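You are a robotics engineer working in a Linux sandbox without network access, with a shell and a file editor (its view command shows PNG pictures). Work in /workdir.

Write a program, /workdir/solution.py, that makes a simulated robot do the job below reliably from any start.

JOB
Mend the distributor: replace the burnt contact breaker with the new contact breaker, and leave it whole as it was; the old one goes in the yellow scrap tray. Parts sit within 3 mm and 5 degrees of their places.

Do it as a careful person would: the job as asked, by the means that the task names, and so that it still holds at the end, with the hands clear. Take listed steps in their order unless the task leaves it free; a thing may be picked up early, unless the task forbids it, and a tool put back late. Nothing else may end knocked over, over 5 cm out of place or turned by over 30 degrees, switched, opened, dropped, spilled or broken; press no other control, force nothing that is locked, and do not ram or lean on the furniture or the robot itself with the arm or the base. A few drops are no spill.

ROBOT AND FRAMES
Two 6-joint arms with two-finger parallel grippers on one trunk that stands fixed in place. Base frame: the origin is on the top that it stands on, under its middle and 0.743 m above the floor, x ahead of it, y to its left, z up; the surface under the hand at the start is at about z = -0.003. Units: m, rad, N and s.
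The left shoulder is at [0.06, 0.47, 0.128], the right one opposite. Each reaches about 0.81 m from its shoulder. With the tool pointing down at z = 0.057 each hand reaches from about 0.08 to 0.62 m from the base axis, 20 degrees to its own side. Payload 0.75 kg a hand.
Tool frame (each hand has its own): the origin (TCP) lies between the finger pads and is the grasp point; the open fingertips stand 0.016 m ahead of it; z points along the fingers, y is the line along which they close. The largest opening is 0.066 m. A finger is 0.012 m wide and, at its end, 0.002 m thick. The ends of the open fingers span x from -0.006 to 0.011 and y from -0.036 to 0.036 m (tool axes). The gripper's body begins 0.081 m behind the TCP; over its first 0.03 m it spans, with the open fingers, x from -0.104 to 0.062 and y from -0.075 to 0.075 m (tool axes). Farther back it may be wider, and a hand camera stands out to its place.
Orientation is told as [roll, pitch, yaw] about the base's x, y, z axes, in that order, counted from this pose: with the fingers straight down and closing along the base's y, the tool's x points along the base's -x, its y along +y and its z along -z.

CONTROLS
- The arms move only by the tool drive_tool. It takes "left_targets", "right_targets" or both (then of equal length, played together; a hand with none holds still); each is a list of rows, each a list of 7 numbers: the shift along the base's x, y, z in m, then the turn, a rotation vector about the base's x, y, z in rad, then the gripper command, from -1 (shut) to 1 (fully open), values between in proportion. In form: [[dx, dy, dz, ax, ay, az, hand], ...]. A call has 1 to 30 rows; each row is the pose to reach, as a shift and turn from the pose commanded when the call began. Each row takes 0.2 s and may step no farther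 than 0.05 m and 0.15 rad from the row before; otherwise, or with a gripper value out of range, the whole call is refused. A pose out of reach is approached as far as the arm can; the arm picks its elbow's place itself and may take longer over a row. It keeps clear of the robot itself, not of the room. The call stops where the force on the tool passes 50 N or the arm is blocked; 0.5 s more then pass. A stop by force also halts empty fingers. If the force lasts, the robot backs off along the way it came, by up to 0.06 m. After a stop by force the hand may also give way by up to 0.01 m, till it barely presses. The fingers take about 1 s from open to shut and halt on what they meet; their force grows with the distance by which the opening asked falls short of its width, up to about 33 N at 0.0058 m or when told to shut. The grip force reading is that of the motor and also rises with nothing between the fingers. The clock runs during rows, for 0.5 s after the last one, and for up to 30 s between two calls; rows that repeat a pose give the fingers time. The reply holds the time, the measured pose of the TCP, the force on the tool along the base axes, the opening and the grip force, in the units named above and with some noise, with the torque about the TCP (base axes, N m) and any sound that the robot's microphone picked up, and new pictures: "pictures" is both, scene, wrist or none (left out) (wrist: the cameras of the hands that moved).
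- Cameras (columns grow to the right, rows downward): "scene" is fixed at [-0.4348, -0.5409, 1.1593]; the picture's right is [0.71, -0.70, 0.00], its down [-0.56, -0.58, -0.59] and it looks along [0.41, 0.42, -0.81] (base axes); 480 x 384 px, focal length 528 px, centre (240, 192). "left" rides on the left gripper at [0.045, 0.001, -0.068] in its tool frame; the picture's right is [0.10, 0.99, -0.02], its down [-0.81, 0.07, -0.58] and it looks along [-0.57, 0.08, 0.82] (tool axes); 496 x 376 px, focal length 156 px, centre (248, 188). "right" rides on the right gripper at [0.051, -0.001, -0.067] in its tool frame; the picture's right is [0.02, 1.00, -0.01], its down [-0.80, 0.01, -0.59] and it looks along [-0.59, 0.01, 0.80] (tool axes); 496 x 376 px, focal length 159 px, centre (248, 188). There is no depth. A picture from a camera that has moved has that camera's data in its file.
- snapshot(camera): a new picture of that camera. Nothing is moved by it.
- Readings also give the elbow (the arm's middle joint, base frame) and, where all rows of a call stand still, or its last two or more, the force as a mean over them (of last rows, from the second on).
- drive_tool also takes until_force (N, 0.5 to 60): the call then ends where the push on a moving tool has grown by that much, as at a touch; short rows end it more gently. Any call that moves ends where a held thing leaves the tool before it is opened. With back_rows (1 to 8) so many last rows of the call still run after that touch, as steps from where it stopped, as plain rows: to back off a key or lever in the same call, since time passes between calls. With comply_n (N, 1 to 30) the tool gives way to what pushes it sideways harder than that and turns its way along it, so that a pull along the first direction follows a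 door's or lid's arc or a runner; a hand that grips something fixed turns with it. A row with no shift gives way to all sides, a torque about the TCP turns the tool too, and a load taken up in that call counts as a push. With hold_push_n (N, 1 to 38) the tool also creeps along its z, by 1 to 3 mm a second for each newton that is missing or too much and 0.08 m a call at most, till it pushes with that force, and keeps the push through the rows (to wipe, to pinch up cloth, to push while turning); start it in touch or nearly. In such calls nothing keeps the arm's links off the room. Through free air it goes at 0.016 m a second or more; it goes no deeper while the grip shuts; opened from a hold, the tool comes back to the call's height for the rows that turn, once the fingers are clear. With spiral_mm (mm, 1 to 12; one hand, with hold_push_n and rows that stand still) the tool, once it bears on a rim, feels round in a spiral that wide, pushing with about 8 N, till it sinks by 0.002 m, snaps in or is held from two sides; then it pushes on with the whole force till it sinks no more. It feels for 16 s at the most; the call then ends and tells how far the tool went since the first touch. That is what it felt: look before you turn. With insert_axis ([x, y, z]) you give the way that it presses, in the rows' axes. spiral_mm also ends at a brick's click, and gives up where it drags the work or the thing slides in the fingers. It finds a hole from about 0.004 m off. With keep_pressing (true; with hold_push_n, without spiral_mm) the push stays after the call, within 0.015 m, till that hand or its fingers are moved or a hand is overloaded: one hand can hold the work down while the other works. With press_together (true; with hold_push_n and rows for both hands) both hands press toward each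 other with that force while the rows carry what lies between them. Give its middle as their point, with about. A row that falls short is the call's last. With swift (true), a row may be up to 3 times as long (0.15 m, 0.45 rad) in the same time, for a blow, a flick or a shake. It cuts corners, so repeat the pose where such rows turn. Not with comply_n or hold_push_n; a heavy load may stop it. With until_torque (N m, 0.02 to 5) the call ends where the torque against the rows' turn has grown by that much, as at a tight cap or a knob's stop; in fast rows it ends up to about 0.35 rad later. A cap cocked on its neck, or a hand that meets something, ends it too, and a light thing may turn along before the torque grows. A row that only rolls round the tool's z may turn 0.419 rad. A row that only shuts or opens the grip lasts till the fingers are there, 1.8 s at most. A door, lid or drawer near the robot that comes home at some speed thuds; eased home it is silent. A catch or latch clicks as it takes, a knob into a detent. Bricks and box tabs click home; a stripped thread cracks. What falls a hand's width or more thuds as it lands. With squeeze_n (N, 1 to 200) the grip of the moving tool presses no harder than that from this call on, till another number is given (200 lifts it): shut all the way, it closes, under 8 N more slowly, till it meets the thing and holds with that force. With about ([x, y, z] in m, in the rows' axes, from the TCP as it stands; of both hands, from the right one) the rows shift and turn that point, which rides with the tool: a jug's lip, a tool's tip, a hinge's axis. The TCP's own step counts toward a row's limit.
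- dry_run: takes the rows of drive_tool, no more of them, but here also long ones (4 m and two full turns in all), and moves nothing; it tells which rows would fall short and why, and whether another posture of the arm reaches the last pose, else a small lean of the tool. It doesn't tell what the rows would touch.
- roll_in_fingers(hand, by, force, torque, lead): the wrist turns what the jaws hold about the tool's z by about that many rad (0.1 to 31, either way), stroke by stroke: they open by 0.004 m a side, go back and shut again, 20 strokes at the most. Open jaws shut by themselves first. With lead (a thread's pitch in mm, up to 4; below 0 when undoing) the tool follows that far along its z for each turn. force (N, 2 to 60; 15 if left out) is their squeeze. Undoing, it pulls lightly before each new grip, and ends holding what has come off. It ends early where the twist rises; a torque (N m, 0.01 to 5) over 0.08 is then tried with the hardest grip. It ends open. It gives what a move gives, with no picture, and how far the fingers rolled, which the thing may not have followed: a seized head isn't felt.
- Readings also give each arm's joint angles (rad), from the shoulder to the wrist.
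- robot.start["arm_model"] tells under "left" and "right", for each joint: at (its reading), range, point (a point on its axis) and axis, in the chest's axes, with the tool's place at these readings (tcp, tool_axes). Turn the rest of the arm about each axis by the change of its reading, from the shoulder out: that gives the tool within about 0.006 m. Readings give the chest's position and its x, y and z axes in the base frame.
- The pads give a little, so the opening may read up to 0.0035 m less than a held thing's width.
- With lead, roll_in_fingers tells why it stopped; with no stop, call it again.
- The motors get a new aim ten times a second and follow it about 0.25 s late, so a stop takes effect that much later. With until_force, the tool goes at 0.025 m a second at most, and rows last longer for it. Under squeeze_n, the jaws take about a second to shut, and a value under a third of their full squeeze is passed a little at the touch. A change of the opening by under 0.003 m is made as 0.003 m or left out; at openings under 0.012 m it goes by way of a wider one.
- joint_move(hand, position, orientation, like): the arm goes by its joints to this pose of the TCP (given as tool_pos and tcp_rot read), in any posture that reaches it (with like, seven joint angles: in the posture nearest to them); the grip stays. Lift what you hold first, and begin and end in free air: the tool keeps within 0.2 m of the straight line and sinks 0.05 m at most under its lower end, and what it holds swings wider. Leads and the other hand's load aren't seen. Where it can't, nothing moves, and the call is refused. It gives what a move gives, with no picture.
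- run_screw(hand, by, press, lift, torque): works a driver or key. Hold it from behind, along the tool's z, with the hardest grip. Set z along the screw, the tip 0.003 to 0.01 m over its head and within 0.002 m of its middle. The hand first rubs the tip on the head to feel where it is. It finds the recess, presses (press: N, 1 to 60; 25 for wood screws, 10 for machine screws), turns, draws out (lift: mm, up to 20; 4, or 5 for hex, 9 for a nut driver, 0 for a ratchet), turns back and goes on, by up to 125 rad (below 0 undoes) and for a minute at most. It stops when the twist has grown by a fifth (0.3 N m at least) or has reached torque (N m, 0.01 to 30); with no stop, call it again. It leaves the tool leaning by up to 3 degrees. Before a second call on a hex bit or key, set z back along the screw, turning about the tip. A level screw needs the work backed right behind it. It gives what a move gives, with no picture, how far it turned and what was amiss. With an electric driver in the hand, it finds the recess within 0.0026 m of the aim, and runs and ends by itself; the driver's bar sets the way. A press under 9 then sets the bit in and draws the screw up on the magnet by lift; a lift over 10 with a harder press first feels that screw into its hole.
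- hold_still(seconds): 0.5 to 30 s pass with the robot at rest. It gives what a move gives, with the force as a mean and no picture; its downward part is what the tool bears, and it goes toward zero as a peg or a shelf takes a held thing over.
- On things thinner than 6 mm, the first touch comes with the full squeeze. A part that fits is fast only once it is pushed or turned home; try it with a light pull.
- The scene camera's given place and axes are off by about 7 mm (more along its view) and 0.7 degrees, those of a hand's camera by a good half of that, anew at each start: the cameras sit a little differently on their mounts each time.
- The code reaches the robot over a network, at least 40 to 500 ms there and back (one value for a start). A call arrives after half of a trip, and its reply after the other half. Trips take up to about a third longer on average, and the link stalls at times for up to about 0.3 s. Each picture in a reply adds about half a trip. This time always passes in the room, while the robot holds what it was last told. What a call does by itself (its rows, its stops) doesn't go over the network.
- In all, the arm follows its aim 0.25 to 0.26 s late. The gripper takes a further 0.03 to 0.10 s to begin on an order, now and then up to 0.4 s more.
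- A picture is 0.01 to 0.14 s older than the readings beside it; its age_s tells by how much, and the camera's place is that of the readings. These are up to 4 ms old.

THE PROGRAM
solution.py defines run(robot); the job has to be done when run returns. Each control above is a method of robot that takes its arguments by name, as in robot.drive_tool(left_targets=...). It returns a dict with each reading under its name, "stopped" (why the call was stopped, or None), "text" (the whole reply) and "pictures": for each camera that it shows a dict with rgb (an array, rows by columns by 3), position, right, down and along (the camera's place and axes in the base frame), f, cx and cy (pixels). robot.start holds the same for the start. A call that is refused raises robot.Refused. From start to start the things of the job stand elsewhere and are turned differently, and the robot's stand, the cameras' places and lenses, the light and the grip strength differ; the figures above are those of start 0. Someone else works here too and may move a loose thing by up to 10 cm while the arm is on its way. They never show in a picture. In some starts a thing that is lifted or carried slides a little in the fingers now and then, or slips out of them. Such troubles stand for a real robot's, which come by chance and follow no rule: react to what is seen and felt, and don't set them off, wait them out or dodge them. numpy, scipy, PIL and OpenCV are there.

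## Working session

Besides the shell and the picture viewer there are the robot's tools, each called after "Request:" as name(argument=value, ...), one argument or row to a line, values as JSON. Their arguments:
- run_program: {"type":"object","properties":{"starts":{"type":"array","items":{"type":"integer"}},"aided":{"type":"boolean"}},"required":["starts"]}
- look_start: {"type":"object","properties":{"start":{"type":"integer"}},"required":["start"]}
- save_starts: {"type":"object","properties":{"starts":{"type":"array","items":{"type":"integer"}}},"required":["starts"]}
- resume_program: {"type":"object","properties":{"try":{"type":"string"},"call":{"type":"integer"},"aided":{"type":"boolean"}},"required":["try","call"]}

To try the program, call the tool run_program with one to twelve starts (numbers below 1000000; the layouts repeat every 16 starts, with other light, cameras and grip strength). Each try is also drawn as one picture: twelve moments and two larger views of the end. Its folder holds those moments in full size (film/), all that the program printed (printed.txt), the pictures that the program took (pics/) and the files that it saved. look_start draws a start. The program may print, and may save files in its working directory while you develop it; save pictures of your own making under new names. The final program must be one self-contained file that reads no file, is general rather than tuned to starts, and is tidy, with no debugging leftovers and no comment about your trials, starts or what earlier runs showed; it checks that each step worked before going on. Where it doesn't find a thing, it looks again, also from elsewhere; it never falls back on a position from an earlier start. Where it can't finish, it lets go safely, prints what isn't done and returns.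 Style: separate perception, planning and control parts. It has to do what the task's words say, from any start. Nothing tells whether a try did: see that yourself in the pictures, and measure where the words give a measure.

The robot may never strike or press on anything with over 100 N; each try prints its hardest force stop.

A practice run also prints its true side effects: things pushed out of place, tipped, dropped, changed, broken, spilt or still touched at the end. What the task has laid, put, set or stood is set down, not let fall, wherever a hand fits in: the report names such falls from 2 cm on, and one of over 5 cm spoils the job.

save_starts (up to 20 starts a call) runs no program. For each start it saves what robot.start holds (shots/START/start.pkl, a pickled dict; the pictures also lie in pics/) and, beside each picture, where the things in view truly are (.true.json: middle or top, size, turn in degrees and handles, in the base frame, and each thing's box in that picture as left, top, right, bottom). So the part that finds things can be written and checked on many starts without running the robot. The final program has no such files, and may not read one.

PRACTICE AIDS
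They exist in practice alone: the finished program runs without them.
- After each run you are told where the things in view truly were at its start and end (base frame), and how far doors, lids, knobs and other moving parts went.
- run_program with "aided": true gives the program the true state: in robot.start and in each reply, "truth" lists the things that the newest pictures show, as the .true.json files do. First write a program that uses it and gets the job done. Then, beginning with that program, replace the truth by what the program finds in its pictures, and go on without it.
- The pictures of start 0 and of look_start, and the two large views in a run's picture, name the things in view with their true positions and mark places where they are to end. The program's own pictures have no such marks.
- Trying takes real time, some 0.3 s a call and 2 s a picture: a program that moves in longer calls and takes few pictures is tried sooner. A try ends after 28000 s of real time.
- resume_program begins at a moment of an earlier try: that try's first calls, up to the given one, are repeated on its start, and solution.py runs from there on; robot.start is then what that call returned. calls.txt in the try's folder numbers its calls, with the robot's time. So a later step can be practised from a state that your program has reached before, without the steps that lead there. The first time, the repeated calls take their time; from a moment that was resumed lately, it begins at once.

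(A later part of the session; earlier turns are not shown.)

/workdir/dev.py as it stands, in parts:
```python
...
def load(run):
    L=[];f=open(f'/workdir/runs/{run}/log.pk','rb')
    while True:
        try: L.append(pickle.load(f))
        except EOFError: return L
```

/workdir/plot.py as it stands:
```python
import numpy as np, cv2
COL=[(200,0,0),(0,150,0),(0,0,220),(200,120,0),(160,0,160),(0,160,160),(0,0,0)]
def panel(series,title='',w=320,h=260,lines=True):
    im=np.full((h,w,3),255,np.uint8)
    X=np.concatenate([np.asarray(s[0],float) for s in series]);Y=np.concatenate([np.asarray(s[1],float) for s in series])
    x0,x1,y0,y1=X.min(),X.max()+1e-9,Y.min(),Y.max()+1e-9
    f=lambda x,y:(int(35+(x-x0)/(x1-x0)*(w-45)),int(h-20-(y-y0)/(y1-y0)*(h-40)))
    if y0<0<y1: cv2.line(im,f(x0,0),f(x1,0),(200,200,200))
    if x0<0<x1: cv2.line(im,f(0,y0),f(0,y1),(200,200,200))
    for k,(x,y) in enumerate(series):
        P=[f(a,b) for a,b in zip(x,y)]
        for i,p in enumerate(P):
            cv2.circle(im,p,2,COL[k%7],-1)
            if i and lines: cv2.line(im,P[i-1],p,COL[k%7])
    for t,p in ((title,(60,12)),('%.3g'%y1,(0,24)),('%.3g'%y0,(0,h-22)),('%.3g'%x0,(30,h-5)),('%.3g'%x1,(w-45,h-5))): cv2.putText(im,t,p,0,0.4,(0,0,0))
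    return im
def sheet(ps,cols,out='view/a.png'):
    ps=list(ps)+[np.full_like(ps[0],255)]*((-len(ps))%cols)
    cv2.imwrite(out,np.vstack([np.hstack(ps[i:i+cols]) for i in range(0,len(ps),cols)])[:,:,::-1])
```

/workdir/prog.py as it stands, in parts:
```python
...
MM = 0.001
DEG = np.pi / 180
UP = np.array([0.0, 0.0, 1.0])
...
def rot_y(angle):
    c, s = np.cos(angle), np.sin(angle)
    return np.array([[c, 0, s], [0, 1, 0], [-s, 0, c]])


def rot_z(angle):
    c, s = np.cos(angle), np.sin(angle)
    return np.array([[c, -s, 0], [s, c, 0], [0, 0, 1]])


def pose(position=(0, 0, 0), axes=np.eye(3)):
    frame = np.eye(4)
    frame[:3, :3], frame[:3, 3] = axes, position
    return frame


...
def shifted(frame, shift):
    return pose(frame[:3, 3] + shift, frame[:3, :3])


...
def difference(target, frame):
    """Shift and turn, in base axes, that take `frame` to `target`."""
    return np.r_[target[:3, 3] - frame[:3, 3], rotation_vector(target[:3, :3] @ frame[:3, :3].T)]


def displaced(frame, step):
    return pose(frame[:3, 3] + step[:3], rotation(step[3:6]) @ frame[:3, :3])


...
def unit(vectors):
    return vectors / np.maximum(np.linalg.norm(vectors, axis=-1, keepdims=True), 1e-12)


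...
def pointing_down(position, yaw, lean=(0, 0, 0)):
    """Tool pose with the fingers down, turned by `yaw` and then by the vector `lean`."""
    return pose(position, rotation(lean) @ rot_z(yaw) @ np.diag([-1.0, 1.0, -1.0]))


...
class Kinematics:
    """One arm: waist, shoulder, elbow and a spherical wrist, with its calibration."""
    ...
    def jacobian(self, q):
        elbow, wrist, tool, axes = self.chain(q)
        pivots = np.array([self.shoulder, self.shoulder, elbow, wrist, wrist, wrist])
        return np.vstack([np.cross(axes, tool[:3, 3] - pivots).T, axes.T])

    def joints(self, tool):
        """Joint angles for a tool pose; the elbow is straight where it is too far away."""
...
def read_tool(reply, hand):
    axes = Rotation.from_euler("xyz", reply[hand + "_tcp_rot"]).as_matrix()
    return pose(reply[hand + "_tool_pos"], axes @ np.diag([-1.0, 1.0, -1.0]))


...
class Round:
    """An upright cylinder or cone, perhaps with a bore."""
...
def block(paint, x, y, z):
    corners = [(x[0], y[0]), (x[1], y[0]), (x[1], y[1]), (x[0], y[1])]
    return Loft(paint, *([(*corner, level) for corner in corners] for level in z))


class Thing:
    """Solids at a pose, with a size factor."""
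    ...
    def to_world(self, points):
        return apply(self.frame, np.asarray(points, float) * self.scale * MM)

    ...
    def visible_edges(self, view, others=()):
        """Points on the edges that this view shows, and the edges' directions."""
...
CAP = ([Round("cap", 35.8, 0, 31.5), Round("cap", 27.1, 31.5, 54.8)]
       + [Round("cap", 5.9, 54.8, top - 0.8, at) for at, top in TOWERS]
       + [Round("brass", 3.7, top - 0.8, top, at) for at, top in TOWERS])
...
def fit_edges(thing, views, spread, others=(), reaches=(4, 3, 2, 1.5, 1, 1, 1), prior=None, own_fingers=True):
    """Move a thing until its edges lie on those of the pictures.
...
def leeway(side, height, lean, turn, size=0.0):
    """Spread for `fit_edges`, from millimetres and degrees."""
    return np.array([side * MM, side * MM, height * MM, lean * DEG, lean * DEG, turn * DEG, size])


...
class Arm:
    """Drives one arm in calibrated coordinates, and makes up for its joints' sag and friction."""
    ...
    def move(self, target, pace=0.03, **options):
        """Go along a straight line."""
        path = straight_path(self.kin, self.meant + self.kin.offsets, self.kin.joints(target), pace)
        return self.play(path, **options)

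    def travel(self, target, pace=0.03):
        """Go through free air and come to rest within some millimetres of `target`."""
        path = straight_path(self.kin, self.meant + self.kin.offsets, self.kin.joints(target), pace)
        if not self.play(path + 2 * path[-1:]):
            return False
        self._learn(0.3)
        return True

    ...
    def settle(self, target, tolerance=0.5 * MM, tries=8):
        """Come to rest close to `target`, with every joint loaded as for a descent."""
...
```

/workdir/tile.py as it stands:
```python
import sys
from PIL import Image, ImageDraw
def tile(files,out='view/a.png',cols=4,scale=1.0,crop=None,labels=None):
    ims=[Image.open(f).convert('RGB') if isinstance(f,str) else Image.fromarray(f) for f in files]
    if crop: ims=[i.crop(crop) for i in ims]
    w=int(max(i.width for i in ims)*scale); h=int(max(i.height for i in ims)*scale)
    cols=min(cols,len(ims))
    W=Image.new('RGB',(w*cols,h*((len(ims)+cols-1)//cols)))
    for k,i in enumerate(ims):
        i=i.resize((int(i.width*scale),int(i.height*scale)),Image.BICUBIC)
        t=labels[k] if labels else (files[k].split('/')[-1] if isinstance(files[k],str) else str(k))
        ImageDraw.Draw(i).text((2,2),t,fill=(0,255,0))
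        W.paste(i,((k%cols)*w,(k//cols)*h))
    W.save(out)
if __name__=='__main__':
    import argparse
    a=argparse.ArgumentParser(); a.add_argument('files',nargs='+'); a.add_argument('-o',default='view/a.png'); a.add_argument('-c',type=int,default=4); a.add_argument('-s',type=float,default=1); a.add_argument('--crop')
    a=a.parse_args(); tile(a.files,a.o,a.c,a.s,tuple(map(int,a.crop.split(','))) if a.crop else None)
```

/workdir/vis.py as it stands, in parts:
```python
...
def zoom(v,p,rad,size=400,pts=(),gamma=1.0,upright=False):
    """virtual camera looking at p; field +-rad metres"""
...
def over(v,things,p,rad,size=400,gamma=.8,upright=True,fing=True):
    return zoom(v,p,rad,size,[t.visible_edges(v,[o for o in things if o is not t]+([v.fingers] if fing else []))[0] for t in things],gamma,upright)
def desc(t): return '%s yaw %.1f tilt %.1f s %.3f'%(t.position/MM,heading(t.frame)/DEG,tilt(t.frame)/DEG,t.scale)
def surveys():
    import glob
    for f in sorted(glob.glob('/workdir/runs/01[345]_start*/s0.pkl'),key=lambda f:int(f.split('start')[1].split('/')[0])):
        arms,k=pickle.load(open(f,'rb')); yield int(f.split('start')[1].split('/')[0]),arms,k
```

View /workdir/view/a.png

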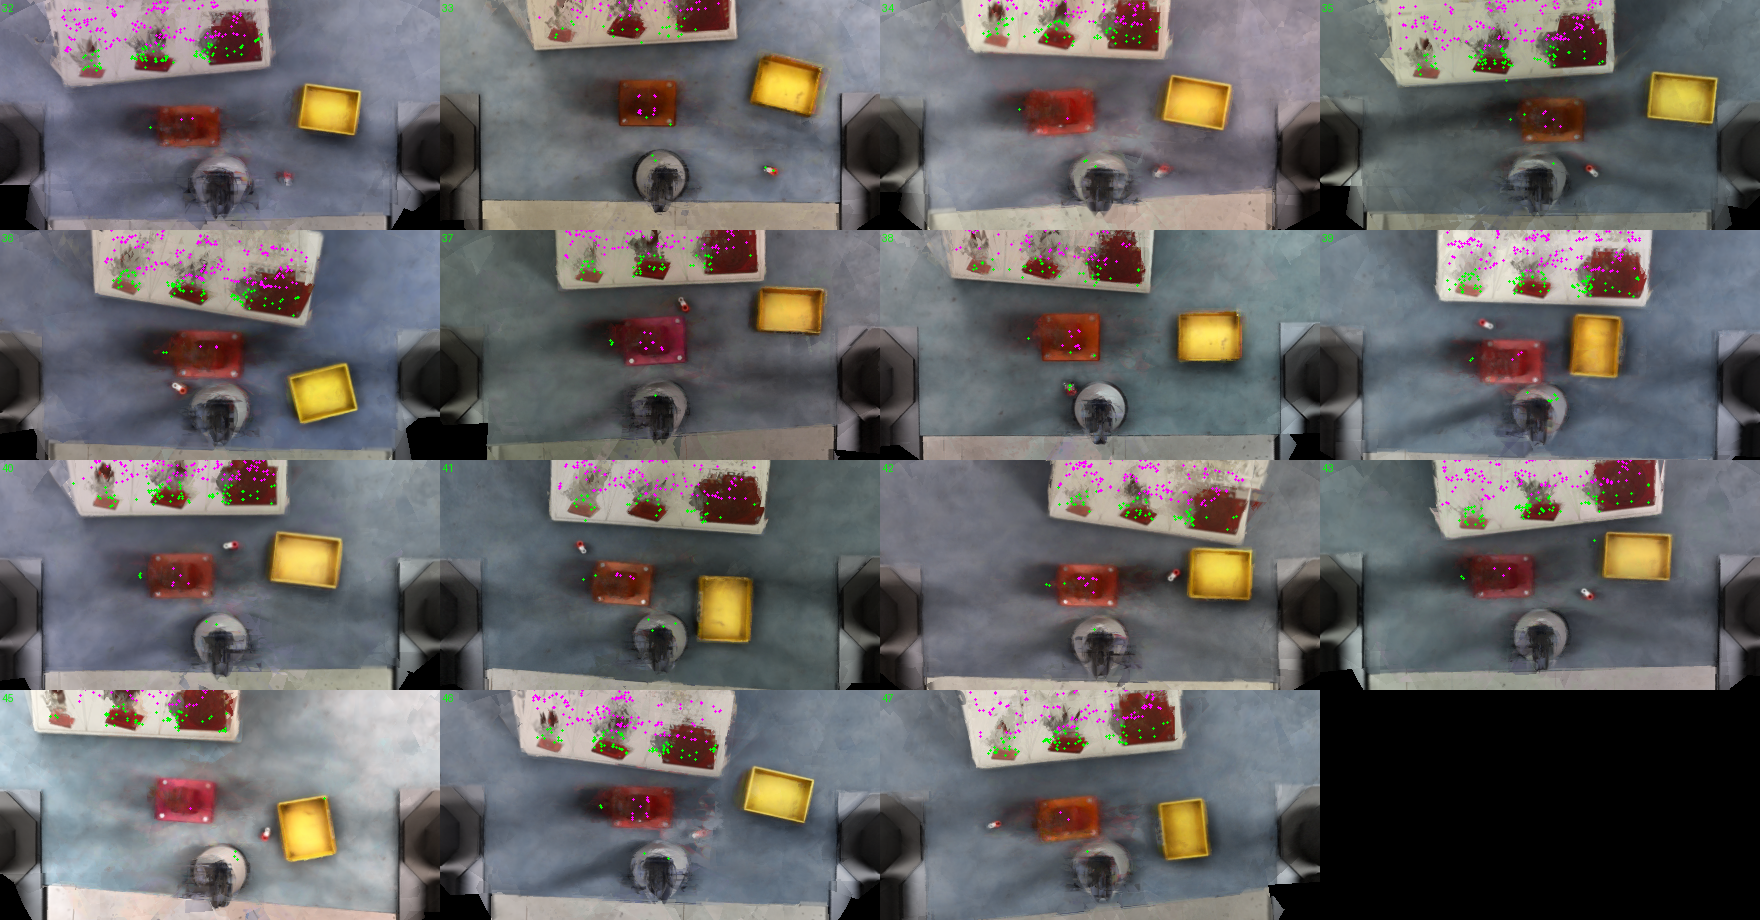

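```bash
cd /workdir && cat > t7.py <<'E'
from vis import *
ims=[]
def ball(c,r,v):
    z=unit(np.array(c)-v.eye); x=unit(np.cross(z,UP)); y=np.cross(z,x); a=np.linspace(0,6.28,50)[:,None]; return c+r*(x*np.cos(a)+y*np.sin(a))
for n,arms,k in surveys():
    if n not in (33,45): continue
    V=k['V']; t=k['truth']['distributor cap']
    c,f=fit_edges(Thing(CAP,pose(np.r_[t['centre'][:2],t['foot_top_z'][0]],rot_z(t['yaw']*DEG)),t['size'][0]/.075),V,leeway(5,5,.01,5,.03),reaches=(8,6,5,4,3,2,1.5,1,1,1)); print(desc(c),f,t)
    M=Thing([Round('k',55,-5,62)],np.eye(4))
    D=Thing([Round('k',36,-28,0),block('k',(-92,-36),(-22,22),(-42,2)),block('k',(-24,24),(-24,24),(-82,-28)),block('k',(-52,52),(-41,41),(-87.4,-82))],c.frame,c.scale)
    for i in (10,11,12,26):
        v=V[i]; P=np.vstack([ball(np.array([0,0,.06])+u*np.array([-.125,0,.3]),.035,v) for u in np.linspace(0,1,8)])
        ims.append(zoom(v,[.05,0,.08],.15,460,[M.visible_edges(v)[0][::3],D.visible_edges(v)[0][::3],P],.6,True))
tile(ims,cols=4)
E
python t7.py
```

```text
[153.96  25.69  90.47] yaw -90.7 tilt 0.0 s 1.094 0.50237569289541 {'name': 'distributor cap', 'centre': [0.148, 0.026, 0.132], 'size': [0.082, 0.082, 0.085], 'yaw': -91.0, 'tilt': 0, 'foot_top_z': [0.089, 0.174]}
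[139.17  70.93  83.86] yaw -94.9 tilt 0.0 s 1.030 0.46386858538031717 {'name': 'distributor cap', 'centre': [0.143, 0.07, 0.122], 'size': [0.077, 0.077, 0.081], 'yaw': -95.0, 'tilt': 0, 'foot_top_z': [0.082, 0.163]}
```

View /workdir/view/a.png

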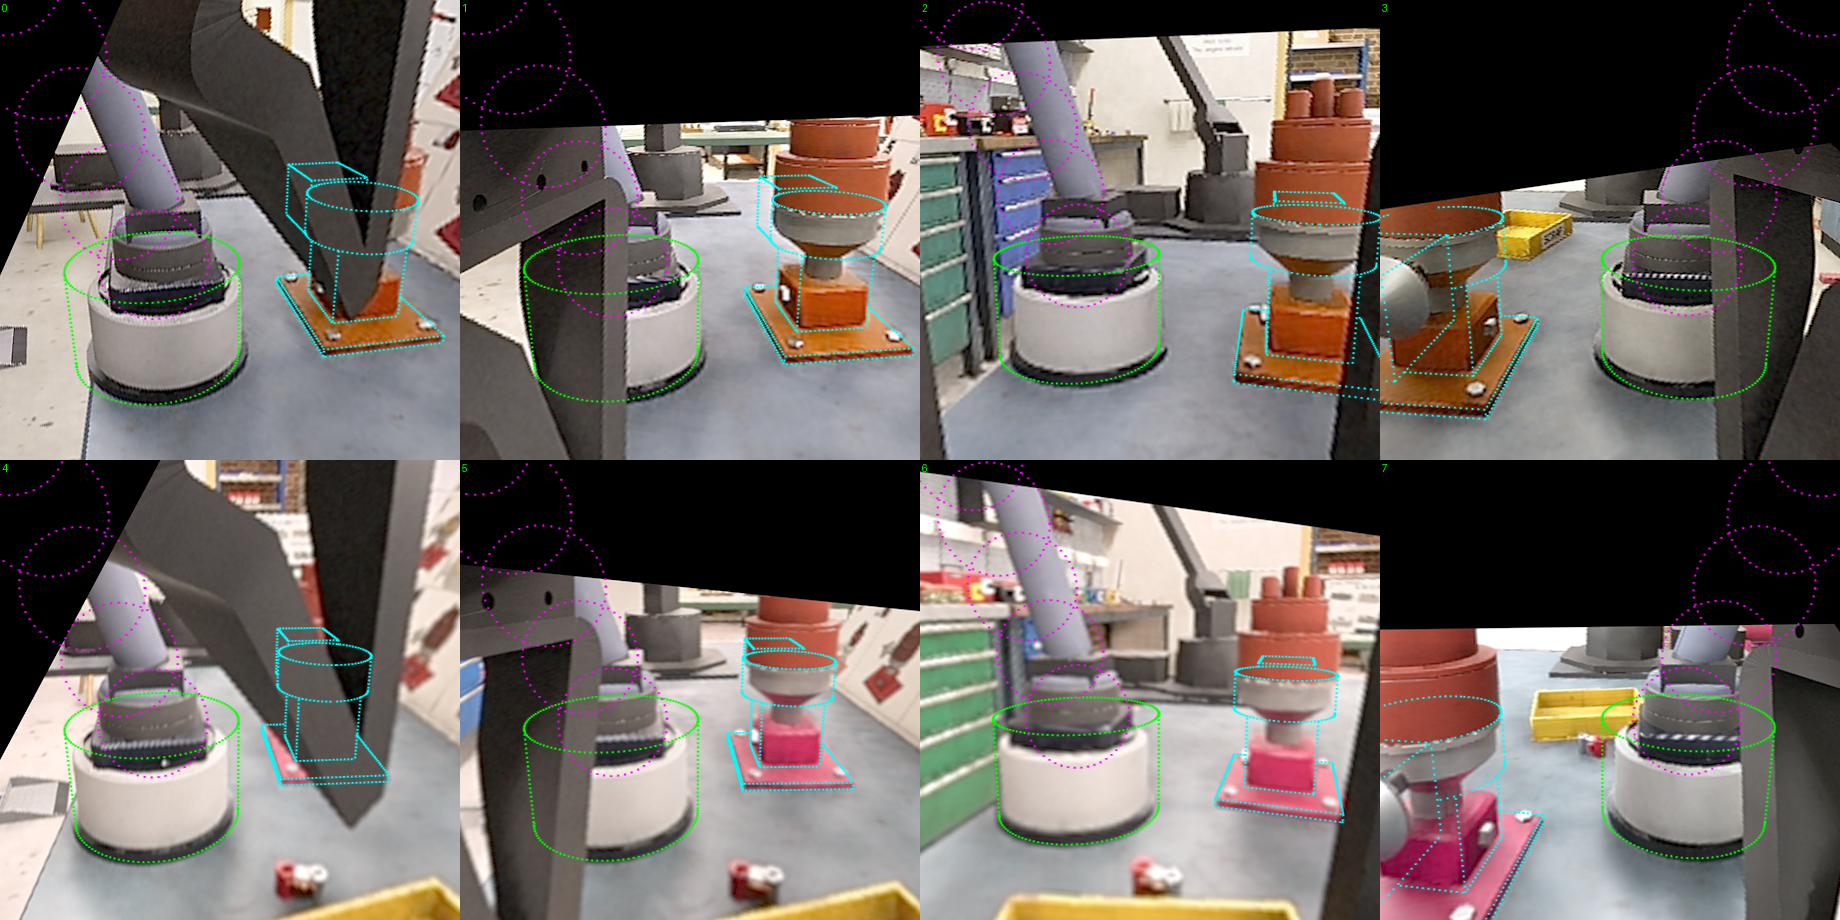

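```bash
cd /workdir
cat > solution.py <<'E'
import sys; sys.path.insert(0,'/workdir')
from ex import *
@wrap_run
def run(robot):
    A=Arm(robot,'left'); B=Arm(robot,'right'); rng=np.random.default_rng(1); out=[]
    for a in (A,B): a.travel(pointing_down([.22,a.side*.40,.31],0))
    for a,p,yaw in ((A,[.13,.06,.26],-1.57),(B,[.13,.01,.25],0)):
        for rep in range(5):
            for mode in 'abcd':
                T=pointing_down(np.array(p)+rng.uniform(-.005,.005,3),yaw)
                a.travel(pointing_down([.1+rng.uniform(-.05,.05),a.side*.2,.27],yaw)); a.travel(shifted(T,UP*.008))
                if mode=='c': a.travel(T,.004)
                else: a.settle(T,.0005,6)
                if mode in 'bd': a.drift[[0,3,5]]*=.2
                E=[difference(a.tool,T)]; off=np.zeros(3)
                for i in range(1,9):
                    if mode in 'cd':
                        e=E[-1][:3]*[1,1,0]; a.command=displaced(a.command,np.r_[.5*e,0,0,0])
                    a.move(shifted(T,-UP*.003*i),.0016); E.append(difference(a.tool,shifted(T,-UP*.003*i)))
                out.append((a.hand,mode,np.array(E)))
        a.travel(pointing_down([.22,a.side*.40,.31],0))
    pickle.dump(out,open('m.pkl','wb'))
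E
```

```text
(no output)
```

Request:
run_program(
  starts=[32,33,34,35],
  aided=true,
)

```text
start 32: the program ran to its end; ended at 780 s after 503 calls; force stops 0; side effects: none; picture: runs/015_start32/film.png
truly, at the start (base frame, m): contact breaker middle [0.006, -0.133, 0.005], turned -175.0 degrees; distributor cap middle [0.114, 0.064, 0.123], turned -89.0 degrees; yellow scrap tray top [0.147, -0.219, 0.001], turned -98.0 degrees; distributor leaflet middle [0.314, 0.116, 0.128], turned -85.0 degrees; scrap tray middle [0.147, -0.219, 0.01], turned -98.0 degrees; mainshaft leaflet middle [0.549, 0.095, 0.128], turned 95.0 degrees
truly, at the end (base frame, m): contact breaker middle [0.006, -0.133, 0.005], turned -175.0 degrees; distributor cap middle [0.114, 0.064, 0.123], turned -89.0 degrees; yellow scrap tray top [0.147, -0.219, 0.001], turned -98.0 degrees; scrap tray middle [0.147, -0.219, 0.01], turned -98.0 degrees; distributor leaflet middle [0.314, 0.116, 0.128], turned -85.0 degrees
None real 378 s

start 33: the program ran to its end; ended at 657 s after 490 calls; force stops 0; side effects: none; picture: runs/015_start33/film.png
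truly, at the start (base frame, m): contact breaker middle [0.014, -0.219, 0.002], turned 69.0 degrees; distributor cap middle [0.148, 0.026, 0.132], turned -91.0 degrees; yellow scrap tray top [0.179, -0.251, -0.002], turned -103.0 degrees; scrap tray middle [0.179, -0.251, 0.007], turned -103.0 degrees
truly, at the end (base frame, m): contact breaker middle [0.014, -0.219, 0.002], turned 69.0 degrees; distributor cap middle [0.148, 0.026, 0.132], turned -91.0 degrees; yellow scrap tray top [0.179, -0.251, -0.002], turned -103.0 degrees; scrap tray middle [0.179, -0.251, 0.007], turned -103.0 degrees; distributor leaflet middle [0.359, 0.054, 0.121], turned -87.0 degrees
None real 327 s

start 34: the program ran to its end; ended at 829 s after 520 calls; force stops 0; side effects: none; picture: runs/015_start34/film.png
truly, at the start (base frame, m): contact breaker middle [0.016, -0.123, 0.002], turned 135.0 degrees; distributor cap middle [0.137, 0.08, 0.132], turned -85.0 degrees; yellow scrap tray top [0.157, -0.193, -0.002], turned -99.0 degrees; distributor leaflet middle [0.349, 0.066, 0.118], turned -92.0 degrees; scrap tray middle [0.157, -0.193, 0.007], turned -99.0 degrees; mainshaft leaflet middle [0.558, 0.135, 0.118], turned 88.0 degrees
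truly, at the end (base frame, m): contact breaker middle [0.016, -0.123, 0.002], turned 135.0 degrees; distributor cap middle [0.137, 0.08, 0.132], turned -85.0 degrees; yellow scrap tray top [0.157, -0.193, -0.002], turned -99.0 degrees; scrap tray middle [0.157, -0.193, 0.007], turned -99.0 degrees; distributor leaflet middle [0.349, 0.066, 0.118], turned -92.0 degrees
None real 397 s

start 35: the program ran to its end; ended at 762 s after 528 calls; force stops 0; side effects: none; picture: runs/015_start35/film.png
truly, at the start (base frame, m): contact breaker middle [0.018, -0.106, 0.007], turned -134.0 degrees; distributor cap middle [0.12, -0.028, 0.134], turned -89.0 degrees; yellow scrap tray top [0.166, -0.285, 0.002], turned -95.0 degrees; scrap tray middle [0.166, -0.285, 0.01], turned -95.0 degrees
truly, at the end (base frame, m): contact breaker middle [0.018, -0.106, 0.007], turned -134.0 degrees; distributor cap middle [0.12, -0.028, 0.134], turned -89.0 degrees; yellow scrap tray top [0.166, -0.285, 0.002], turned -95.0 degrees; scrap tray middle [0.166, -0.285, 0.01], turned -95.0 degrees; distributor leaflet middle [0.305, 0.076, 0.136], turned -86.0 degrees
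None real 365 s
```

```bash
cd /workdir && cat > t7.py <<'E'
from vis import *
import glob
O=[o for f in sorted(glob.glob('runs/015*/m.pkl')) for o in pickle.load(open(f,'rb'))]
for h in('left','right'):
    for m in 'abcd':
        E=np.array([e for a,b,e in O if a==h and b==m])*1000
        r=lambda i:np.sqrt((E[:,i]**2).mean(0))
        print(h,m,'start',r(0)[:3],'step1',r(1)[:3],'step4',r(4)[:3],'end',r(8),'max xy',abs(E[:,3:,:2]).max((0,1)),'dz',(E[:,:,2]-E[:,:1,2]).max().round(1),np.diff(E[:,:,2]).max().round(1))
E
python t7.py; cat runs/015*/out.txt | grep settle | awk '{print $2}' | sort | uniq -c
```

```text
left a start [0.23 0.27 0.96] step1 [0.33 0.56 1.08] step4 [0.63 0.85 1.92] end [0.84 1.41 3.37 8.52 4.47 2.86] max xy [1.98 2.90] dz 2.6 2.4
left b start [0.35 0.32 0.79] step1 [0.37 0.41 0.80] step4 [0.55 0.88 2.09] end [ 0.63  1.11  3.49 11.84  2.59  2.83] max xy [1.65 1.93] dz 2.1 1.8
left c start [1.32 0.96 2.51] step1 [0.87 0.77 3.32] step4 [0.51 0.66 3.47] end [0.51 0.26 2.09 6.66 2.34 2.96] max xy [1.70 1.43] dz 4.5 2.1
left d start [0.23 0.32 0.61] step1 [0.27 0.30 0.96] step4 [0.35 0.51 3.20] end [ 0.39  0.32  4.55 12.79  3.54  2.71] max xy [0.84 1.09] dz 2.1 1.8
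right a start [0.32 0.30 1.11] step1 [0.34 0.48 2.40] step4 [0.27 1.61 4.81] end [ 0.49  1.59  4.97 12.80  2.80  3.15] max xy [1.26 2.67] dz 2.9 3.0
right b start [0.34 0.42 1.14] step1 [0.41 0.74 2.70] step4 [0.46 1.38 4.74] end [ 0.46  1.54  4.92 13.86  2.34  2.98] max xy [1.24 2.29] dz 3.0 3.0
right c start [1.19 1.51 5.05] step1 [0.92 0.79 3.93] step4 [0.74 0.40 3.73] end [0.34 0.43 3.83 9.71 2.03 2.45] max xy [2.43 1.40] dz 4.6 2.8
right d start [0.29 0.26 1.46] step1 [0.41 0.58 1.97] step4 [0.43 0.58 5.01] end [ 0.36  0.47  4.46 12.06  2.26  3.37] max xy [0.94 1.33] dz 2.3 2.9
    120 0
     97 1
     68 2
     48 3
     31 4
     21 5
```

```bash
cd /workdir && cat > t8.py <<'E'
from vis import *
from dev import load
from plot import *
L=load('015_start33'); h='left'; K=Kinematics(L[0][3],h)
T=read_tool(L[0][3],h); C=pointing_down(T[:3,3]+[0,0,.007],0)
Q=[];CQ=[];TAU=[];N=[]
for n,name,k,d in L[1:]:
    if h+'_targets' not in k: continue
    C=displaced(C,np.array(k[h+'_targets'][-1][:6])); q=K.joints(read_tool(d,h)); Q.append(q); CQ.append(K.joints(C)); N.append(len(k[h+'_targets']))
    TAU.append(K.jacobian(q).T@np.r_[d[h+'_contact_force'],d[h+'_moment']])
Q,CQ,TAU=map(np.array,(Q,CQ,TAU)); lag=(CQ-Q)*1000
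for i in range(1,42): print(i,N[i],'dq',(Q[i]-Q[i-1])*1000,'lag',lag[i],'tau',TAU[i])
for j in range(6):
    print(j,np.polyfit(lag[:,j],TAU[:,j],1)*[1000,1],np.corrcoef(lag[:,j],TAU[:,j])[0,1])
E
python t8.py | sed 's/\.\([0-9]\)[0-9]/.\1/g; s/  */ /g'
```

```text
1 20 dq [-855.8 327.9 -117.7 3.2 -198.8 720.3] lag [ 0.0 2.0 -33.4 -0.8 7.0 4.9] tau [0.2 0.4 2.0 0.2 1.2 0.0]
2 7 dq [-133.4 435.9 -497.5 -0.9 56.3 -137.6] lag [ -1.8 0.4 -36.5 0.1 17.7 -0.1] tau [ 0.0 1.0 2.6 0.0 1.3 -0.0]
3 6 dq [ -5.4 -3.3 33.3 7.3 -29.2 1.7] lag [ 8.7 -1.9 -19.6 -7.0 9.4 5.4] tau [ 0.1 -0.6 -0.2 0.1 0.3 -0.0]
4 2 dq [ 2.6 1.4 5.0 -1.0 -6.3 0.4] lag [ 6.0 -6.8 -12.0 -6.0 4.9 4.9] tau [-0.2 -1.3 -1.1 -0.1 0.0 -0.0]
5 2 dq [ 0.4 -1.5 13.2 -0.0 -11.7 0.4] lag [ 5.5 -8.4 -12.9 -6.0 5.8 4.5] tau [-0.0 -0.8 -1.2 0.0 -0.3 -0.0]
6 2 dq [ 0.3 0.3 8.6 0.1 -7.9 0.3] lag [ 5.2 -11.7 -9.3 -6.1 3.1 4.2] tau [-0.1 -1.1 -1.6 -0.0 -0.5 0.0]
7 2 dq [ 0.7 0.4 9.5 -0.6 -7.7 0.6] lag [ 4.4 -14.8 -6.8 -5.5 0.2 3.5] tau [-0.0 -0.6 -1.2 0.0 -0.4 -0.0]
8 2 dq [ 2.2 -0.6 21.9 -4.3 -22.6 1.7] lag [ 2.2 -16.5 -16.9 -1.2 12.3 1.7] tau [-0.0 -0.8 -2.3 0.0 -1.2 -0.0]
9 2 dq [-0.0 -0.3 7.8 -0.0 -7.4 -0.0] lag [ 2.2 -18.4 -13.1 -1.2 9.3 1.8] tau [-0.0 -0.7 -2.3 0.0 -1.2 0.0]
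10 2 dq [-0.2 1.0 11.2 -0.2 -8.2 -0.2] lag [ 2.5 -21.4 -12.8 -0.9 7.0 2.0] tau [ 0.0 -0.2 -2.0 0.0 -1.3 -0.0]
11 2 dq [ 0.9 -0.3 9.2 0.0 -8.8 0.9] lag [ 1.5 -22.7 -10.7 -0.9 5.5 1.1] tau [-0.0 -0.9 -2.3 0.0 -1.1 -0.0]
12 7 dq [ -61.9 -469.7 406.4 2.1 51.9 -63.7] lag [ 2.1 -14.8 -12.7 -3.2 16.9 2.2] tau [-0.0 -0.2 -2.1 -0.0 -1.4 -0.0]
13 7 dq [ 52.8 503.5 -594.1 -1.1 96.7 52.8] lag [ 3.8 -6.4 -25.7 -2.5 12.1 5.5] tau [-0.1 0.9 2.5 -0.0 1.4 -0.0]
14 6 dq [ -3.0 -15.0 48.2 4.3 -37.9 6.7] lag [ 6.1 -0.4 -18.4 -7.0 9.9 -1.6] tau [ 0.3 -1.2 -0.9 0.2 0.0 -0.0]
15 6 dq [ 3.1 3.5 0.7 -10.3 -4.5 -7.7] lag [ 3.7 -1.9 -20.6 -1.6 14.8 -2.2] tau [-0.4 -0.1 0.0 -0.1 0.2 -0.0]
16 6 dq [-3.1 -0.6 -5.5 7.6 8.9 -5.8] lag [ 5.7 -1.9 -16.4 -6.6 8.3 3.4] tau [-0.3 -1.0 -0.8 -0.1 0.0 -0.0]
17 2 dq [ 1.3 1.1 7.8 -1.8 -7.7 1.0] lag [ 1.9 -7.3 -10.9 -2.8 4.9 -0.4] tau [ 0.0 -1.6 -1.6 0.0 -0.2 -0.0]
18 2 dq [-0.2 0.0 11.0 0.3 -9.1 0.8] lag [ 2.1 -11.4 -8.8 -3.2 3.0 -1.2] tau [ 0.1 -1.0 -1.3 0.1 -0.3 -0.0]
19 2 dq [ -0.2 -1.0 18.0 -0.0 -16.9 -0.2] lag [ 2.3 -14.1 -14.0 -3.1 9.0 -1.0] tau [ 0.2 -0.2 -1.3 0.0 -0.7 0.0]
20 2 dq [ 0.0 0.5 9.9 0.3 -8.5 0.0] lag [ 2.3 -18.1 -11.3 -3.5 6.7 -1.0] tau [-0.0 -0.3 -1.6 -0.0 -1.0 0.0]
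21 2 dq [ 0.2 0.3 10.2 -1.6 -8.3 0.0] lag [ 2.1 -21.7 -9.1 -1.8 4.3 -1.0] tau [ 0.3 -0.2 -2.0 0.1 -1.3 -0.0]
22 2 dq [ 0.3 -0.8 17.0 0.4 -13.1 0.4] lag [ 1.7 -23.8 -13.8 -2.3 6.7 -1.4] tau [-0.0 -0.5 -2.4 -0.0 -1.5 -0.0]
23 2 dq [-0.3 0.0 11.3 0.3 -9.4 -1.3] lag [ 2.1 -26.5 -13.1 -2.6 5.5 -0.0] tau [ 0.0 -0.5 -3.0 0.0 -1.9 -0.0]
24 2 dq [ -0.0 -0.3 11.2 -0.0 -10.8 -0.0] lag [ 2.2 -28.5 -12.5 -2.6 5.8 0.0] tau [ 0.1 -0.2 -2.3 0.1 -1.6 -0.0]
25 7 dq [ -6.1 -485.3 451.3 0.2 22.7 -6.1] lag [ 2.5 -16.1 -14.5 -2.8 15.6 0.2] tau [ 0.3 0.0 -1.5 0.2 -1.2 -0.0]
26 7 dq [ 10.0 505.9 -602.5 -0.2 94.7 12.0] lag [ 5.1 0.2 -34.8 -2.7 16.7 2.6] tau [0.0 1.1 2.7 0.0 1.5 0.0]
27 4 dq [ 1.5 0.2 36.0 -1.3 -32.0 1.2] lag [ 3.6 -13.3 -17.9 -1.4 9.8 2.3] tau [-0.1 -0.6 -1.9 -0.0 -1.1 0.0]
28 2 dq [-0.6 0.2 5.0 0.3 -3.3 -0.5] lag [ 3.1 -20.9 -7.4 -1.4 1.2 2.7] tau [ 0.3 -0.4 -1.8 0.1 -1.1 -0.0]
29 2 dq [ -0.3 -0.7 23.0 0.0 -22.3 -0.3] lag [ 3.1 -25.5 -15.5 -1.4 11.9 2.7] tau [-0.1 -0.5 -2.8 -0.0 -1.9 -0.0]
30 2 dq [ 0.3 -4.5 15.2 0.5 -7.7 0.4] lag [ 2.6 -27.7 -13.6 -1.9 7.4 2.2] tau [ 0.1 -0.1 -2.5 0.1 -1.8 -0.0]
31 2 dq [-0.2 -3.3 13.1 -0.0 -9.8 -0.2] lag [ 2.4 -28.2 -13.7 -1.9 6.3 2.0] tau [-0.5 0.0 -2.4 -0.2 -1.8 0.0]
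32 2 dq [ 0.1 -0.8 9.5 0.0 -8.7 0.2] lag [ 1.9 -30.0 -11.7 -1.9 4.5 1.5] tau [ 0.2 -0.3 -2.4 0.2 -1.6 -0.0]
33 2 dq [ 0.0 -1.3 11.6 0.0 -10.2 0.0] lag [ 1.4 -30.0 -11.7 -1.9 4.2 1.1] tau [ 0.0 -0.2 -2.4 0.0 -1.6 -0.0]
34 2 dq [ 0.0 -1.9 12.8 -0.9 -10.7 -0.0] lag [ 0.9 -28.9 -13.1 -0.9 4.4 0.7] tau [-0.5 -0.4 -2.9 -0.2 -2.0 -0.0]
35 2 dq [ 0.3 0.0 7.7 0.8 -8.8 0.4] lag [ 0.3 -29.4 -10.2 -1.7 3.0 0.0] tau [ 0.1 -0.4 -2.4 0.1 -1.5 -0.0]
36 8 dq [ -43.0 -503.4 476.1 0.2 16.0 -44.0] lag [ -1.5 -14.3 -16.7 -1.9 18.2 -2.1] tau [ 0.0 -0.2 -1.9 -0.0 -1.2 0.0]
37 7 dq [ 39.6 483.3 -548.3 -1.4 69.2 40.3] lag [ 2.2 -5.1 -28.9 -0.5 13.8 3.2] tau [-0.3 0.4 2.3 -0.1 1.5 -0.0]
38 6 dq [ -2.2 -5.6 37.2 2.1 -31.0 2.1] lag [ 4.4 -5.8 -14.7 -4.1 6.5 2.0] tau [ 0.0 -1.0 -0.4 0.0 0.4 -0.0]
39 6 dq [ 1.5 -2.3 -0.3 1.9 -3.6 2.8] lag [ 4.8 -3.8 -14.6 -6.6 7.8 0.1] tau [-0.1 -0.7 -0.6 -0.0 0.0 -0.0]
40 2 dq [ -0.4 -0.6 13.0 0.1 -11.4 -0.4] lag [ 2.5 -6.8 -14.8 -4.8 8.3 -2.7] tau [-0.1 -1.4 -1.5 -0.0 -0.2 -0.0]
41 2 dq [-0.1 0.3 6.6 -0.0 -6.9 -0.1] lag [ 2.4 -10.9 -8.3 -4.8 4.3 -2.7] tau [-0.1 -1.0 -1.3 0.0 -0.3 -0.0]
0 [-13.6 -0.0] -0.144563999705559
1 [-0.3 -0.4] -0.06989427896571223
2 [-154.7 -3.5] -0.885563130292973
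3 [-6.6 -0.0] -0.1224180479957258
4 [73.6 -1.3] 0.407173791111396
5 [-1.8 -0.0] -0.3033210396830246
```

```bash
cd /workdir
cat > t7.py <<'E'
from vis import *
import inspect
D=lambda f:{k:float(v.default) for k,v in inspect.signature(f).parameters.items()}
def can(r0=6,a=30,b=46,r1=20,c=55,d=57,e=68,r2=5,r3=2.5,f=82,r4=7):
    return [Round('steel',r0,a,b),Round('steel',r4,b,c,top_radius=r1),Round('steel',r1,c,d),Round('steel',r1,d,e,top_radius=r2),Round('steel',r3,e,f)]
arms,k=pickle.load(open('runs/009_start6/s2.pkl','rb')); c=k['cap']
arms,k1=pickle.load(open('runs/008_start6/s1.pkl','rb'))
V=k1['V0']; F=c.frame@pose(UP*-.027*c.scale,rot_y(-np.pi/2)); C=Thing(can(),F,c.scale)
low=Thing([Round('k',36,-15,0)],c.frame,c.scale)
VV=[V[i] for i in (-3,-4,-5,-6,-7,-10)]+[k['V3'][i] for i in (0,2)]
tile([over(v,[C,low],C.to_world([0,0,55]),.05,460,.7) for v in VV],cols=4)
E
python t7.py
```

```text
Traceback (most recent call last):
  File "/workdir/t7.py", line 10, in <module>
    VV=[V[i] for i in (-3,-4,-5,-6,-7,-10)]+[k['V3'][i] for i in (0,2)]
        ~^^^
IndexError: list index out of range
```

View /workdir/view/a.png

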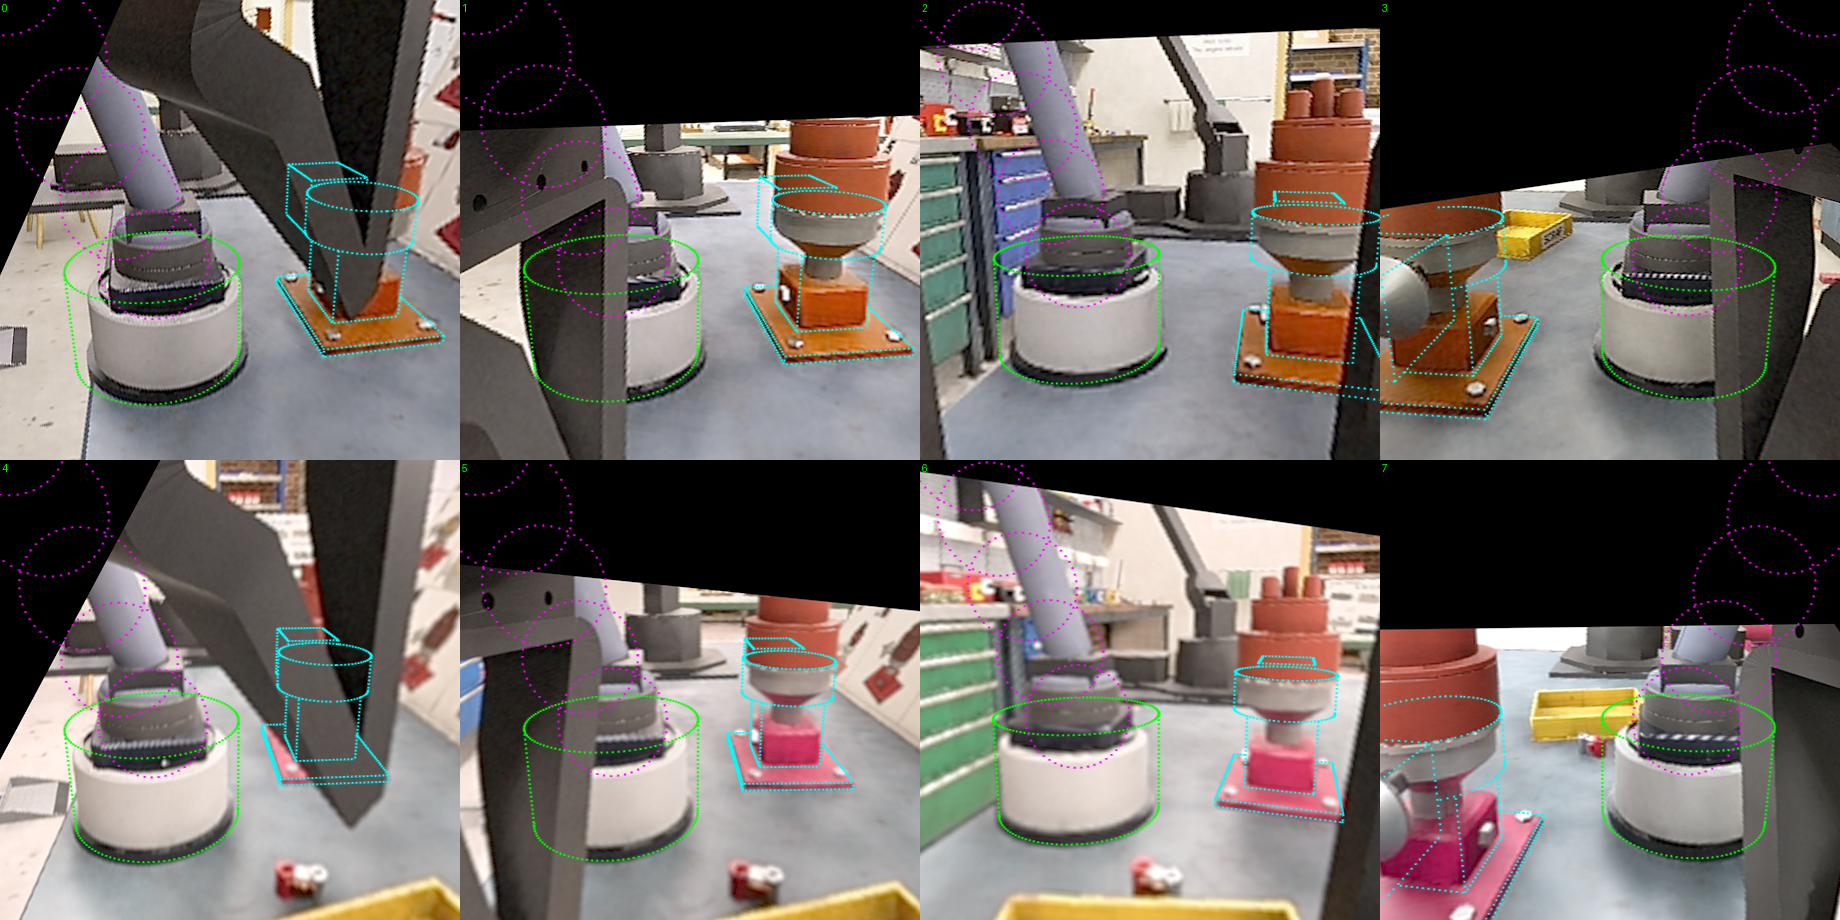

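```bash
cd /workdir && cat > t7.py <<'E'
from vis import *
import inspect
D=lambda f:{k:float(v.default) for k,v in inspect.signature(f).parameters.items()}
def can(r0=6,a=30,b=46,r1=20,c=56,e=68,r2=5,r3=2.5,f=82,r4=7):
    return [Round('steel',r0,a,b),Round('steel',r4,b,c,top_radius=r1),Round('steel',r1,c,e,top_radius=r2),Round('steel',r3,e,f)]
arms,k=pickle.load(open('runs/013_start33/s0.pkl','rb')); V=k['V']
c=Thing(CAP,pose(np.array([153.96,25.69,90.47])*MM,rot_z(-90.7*DEG)),1.094)
F=c.frame@pose(UP*-.027*c.scale,rot_y(-np.pi/2)); C=Thing(can(),F,c.scale)
VV=[V[i] for i in (-3,-4,-5,-6,-7,-10)]
tile([over(v,[C],C.to_world([0,0,55]),.05,400,.7) for v in VV],cols=3)
E
python t7.py
```

```text
(no output)
```

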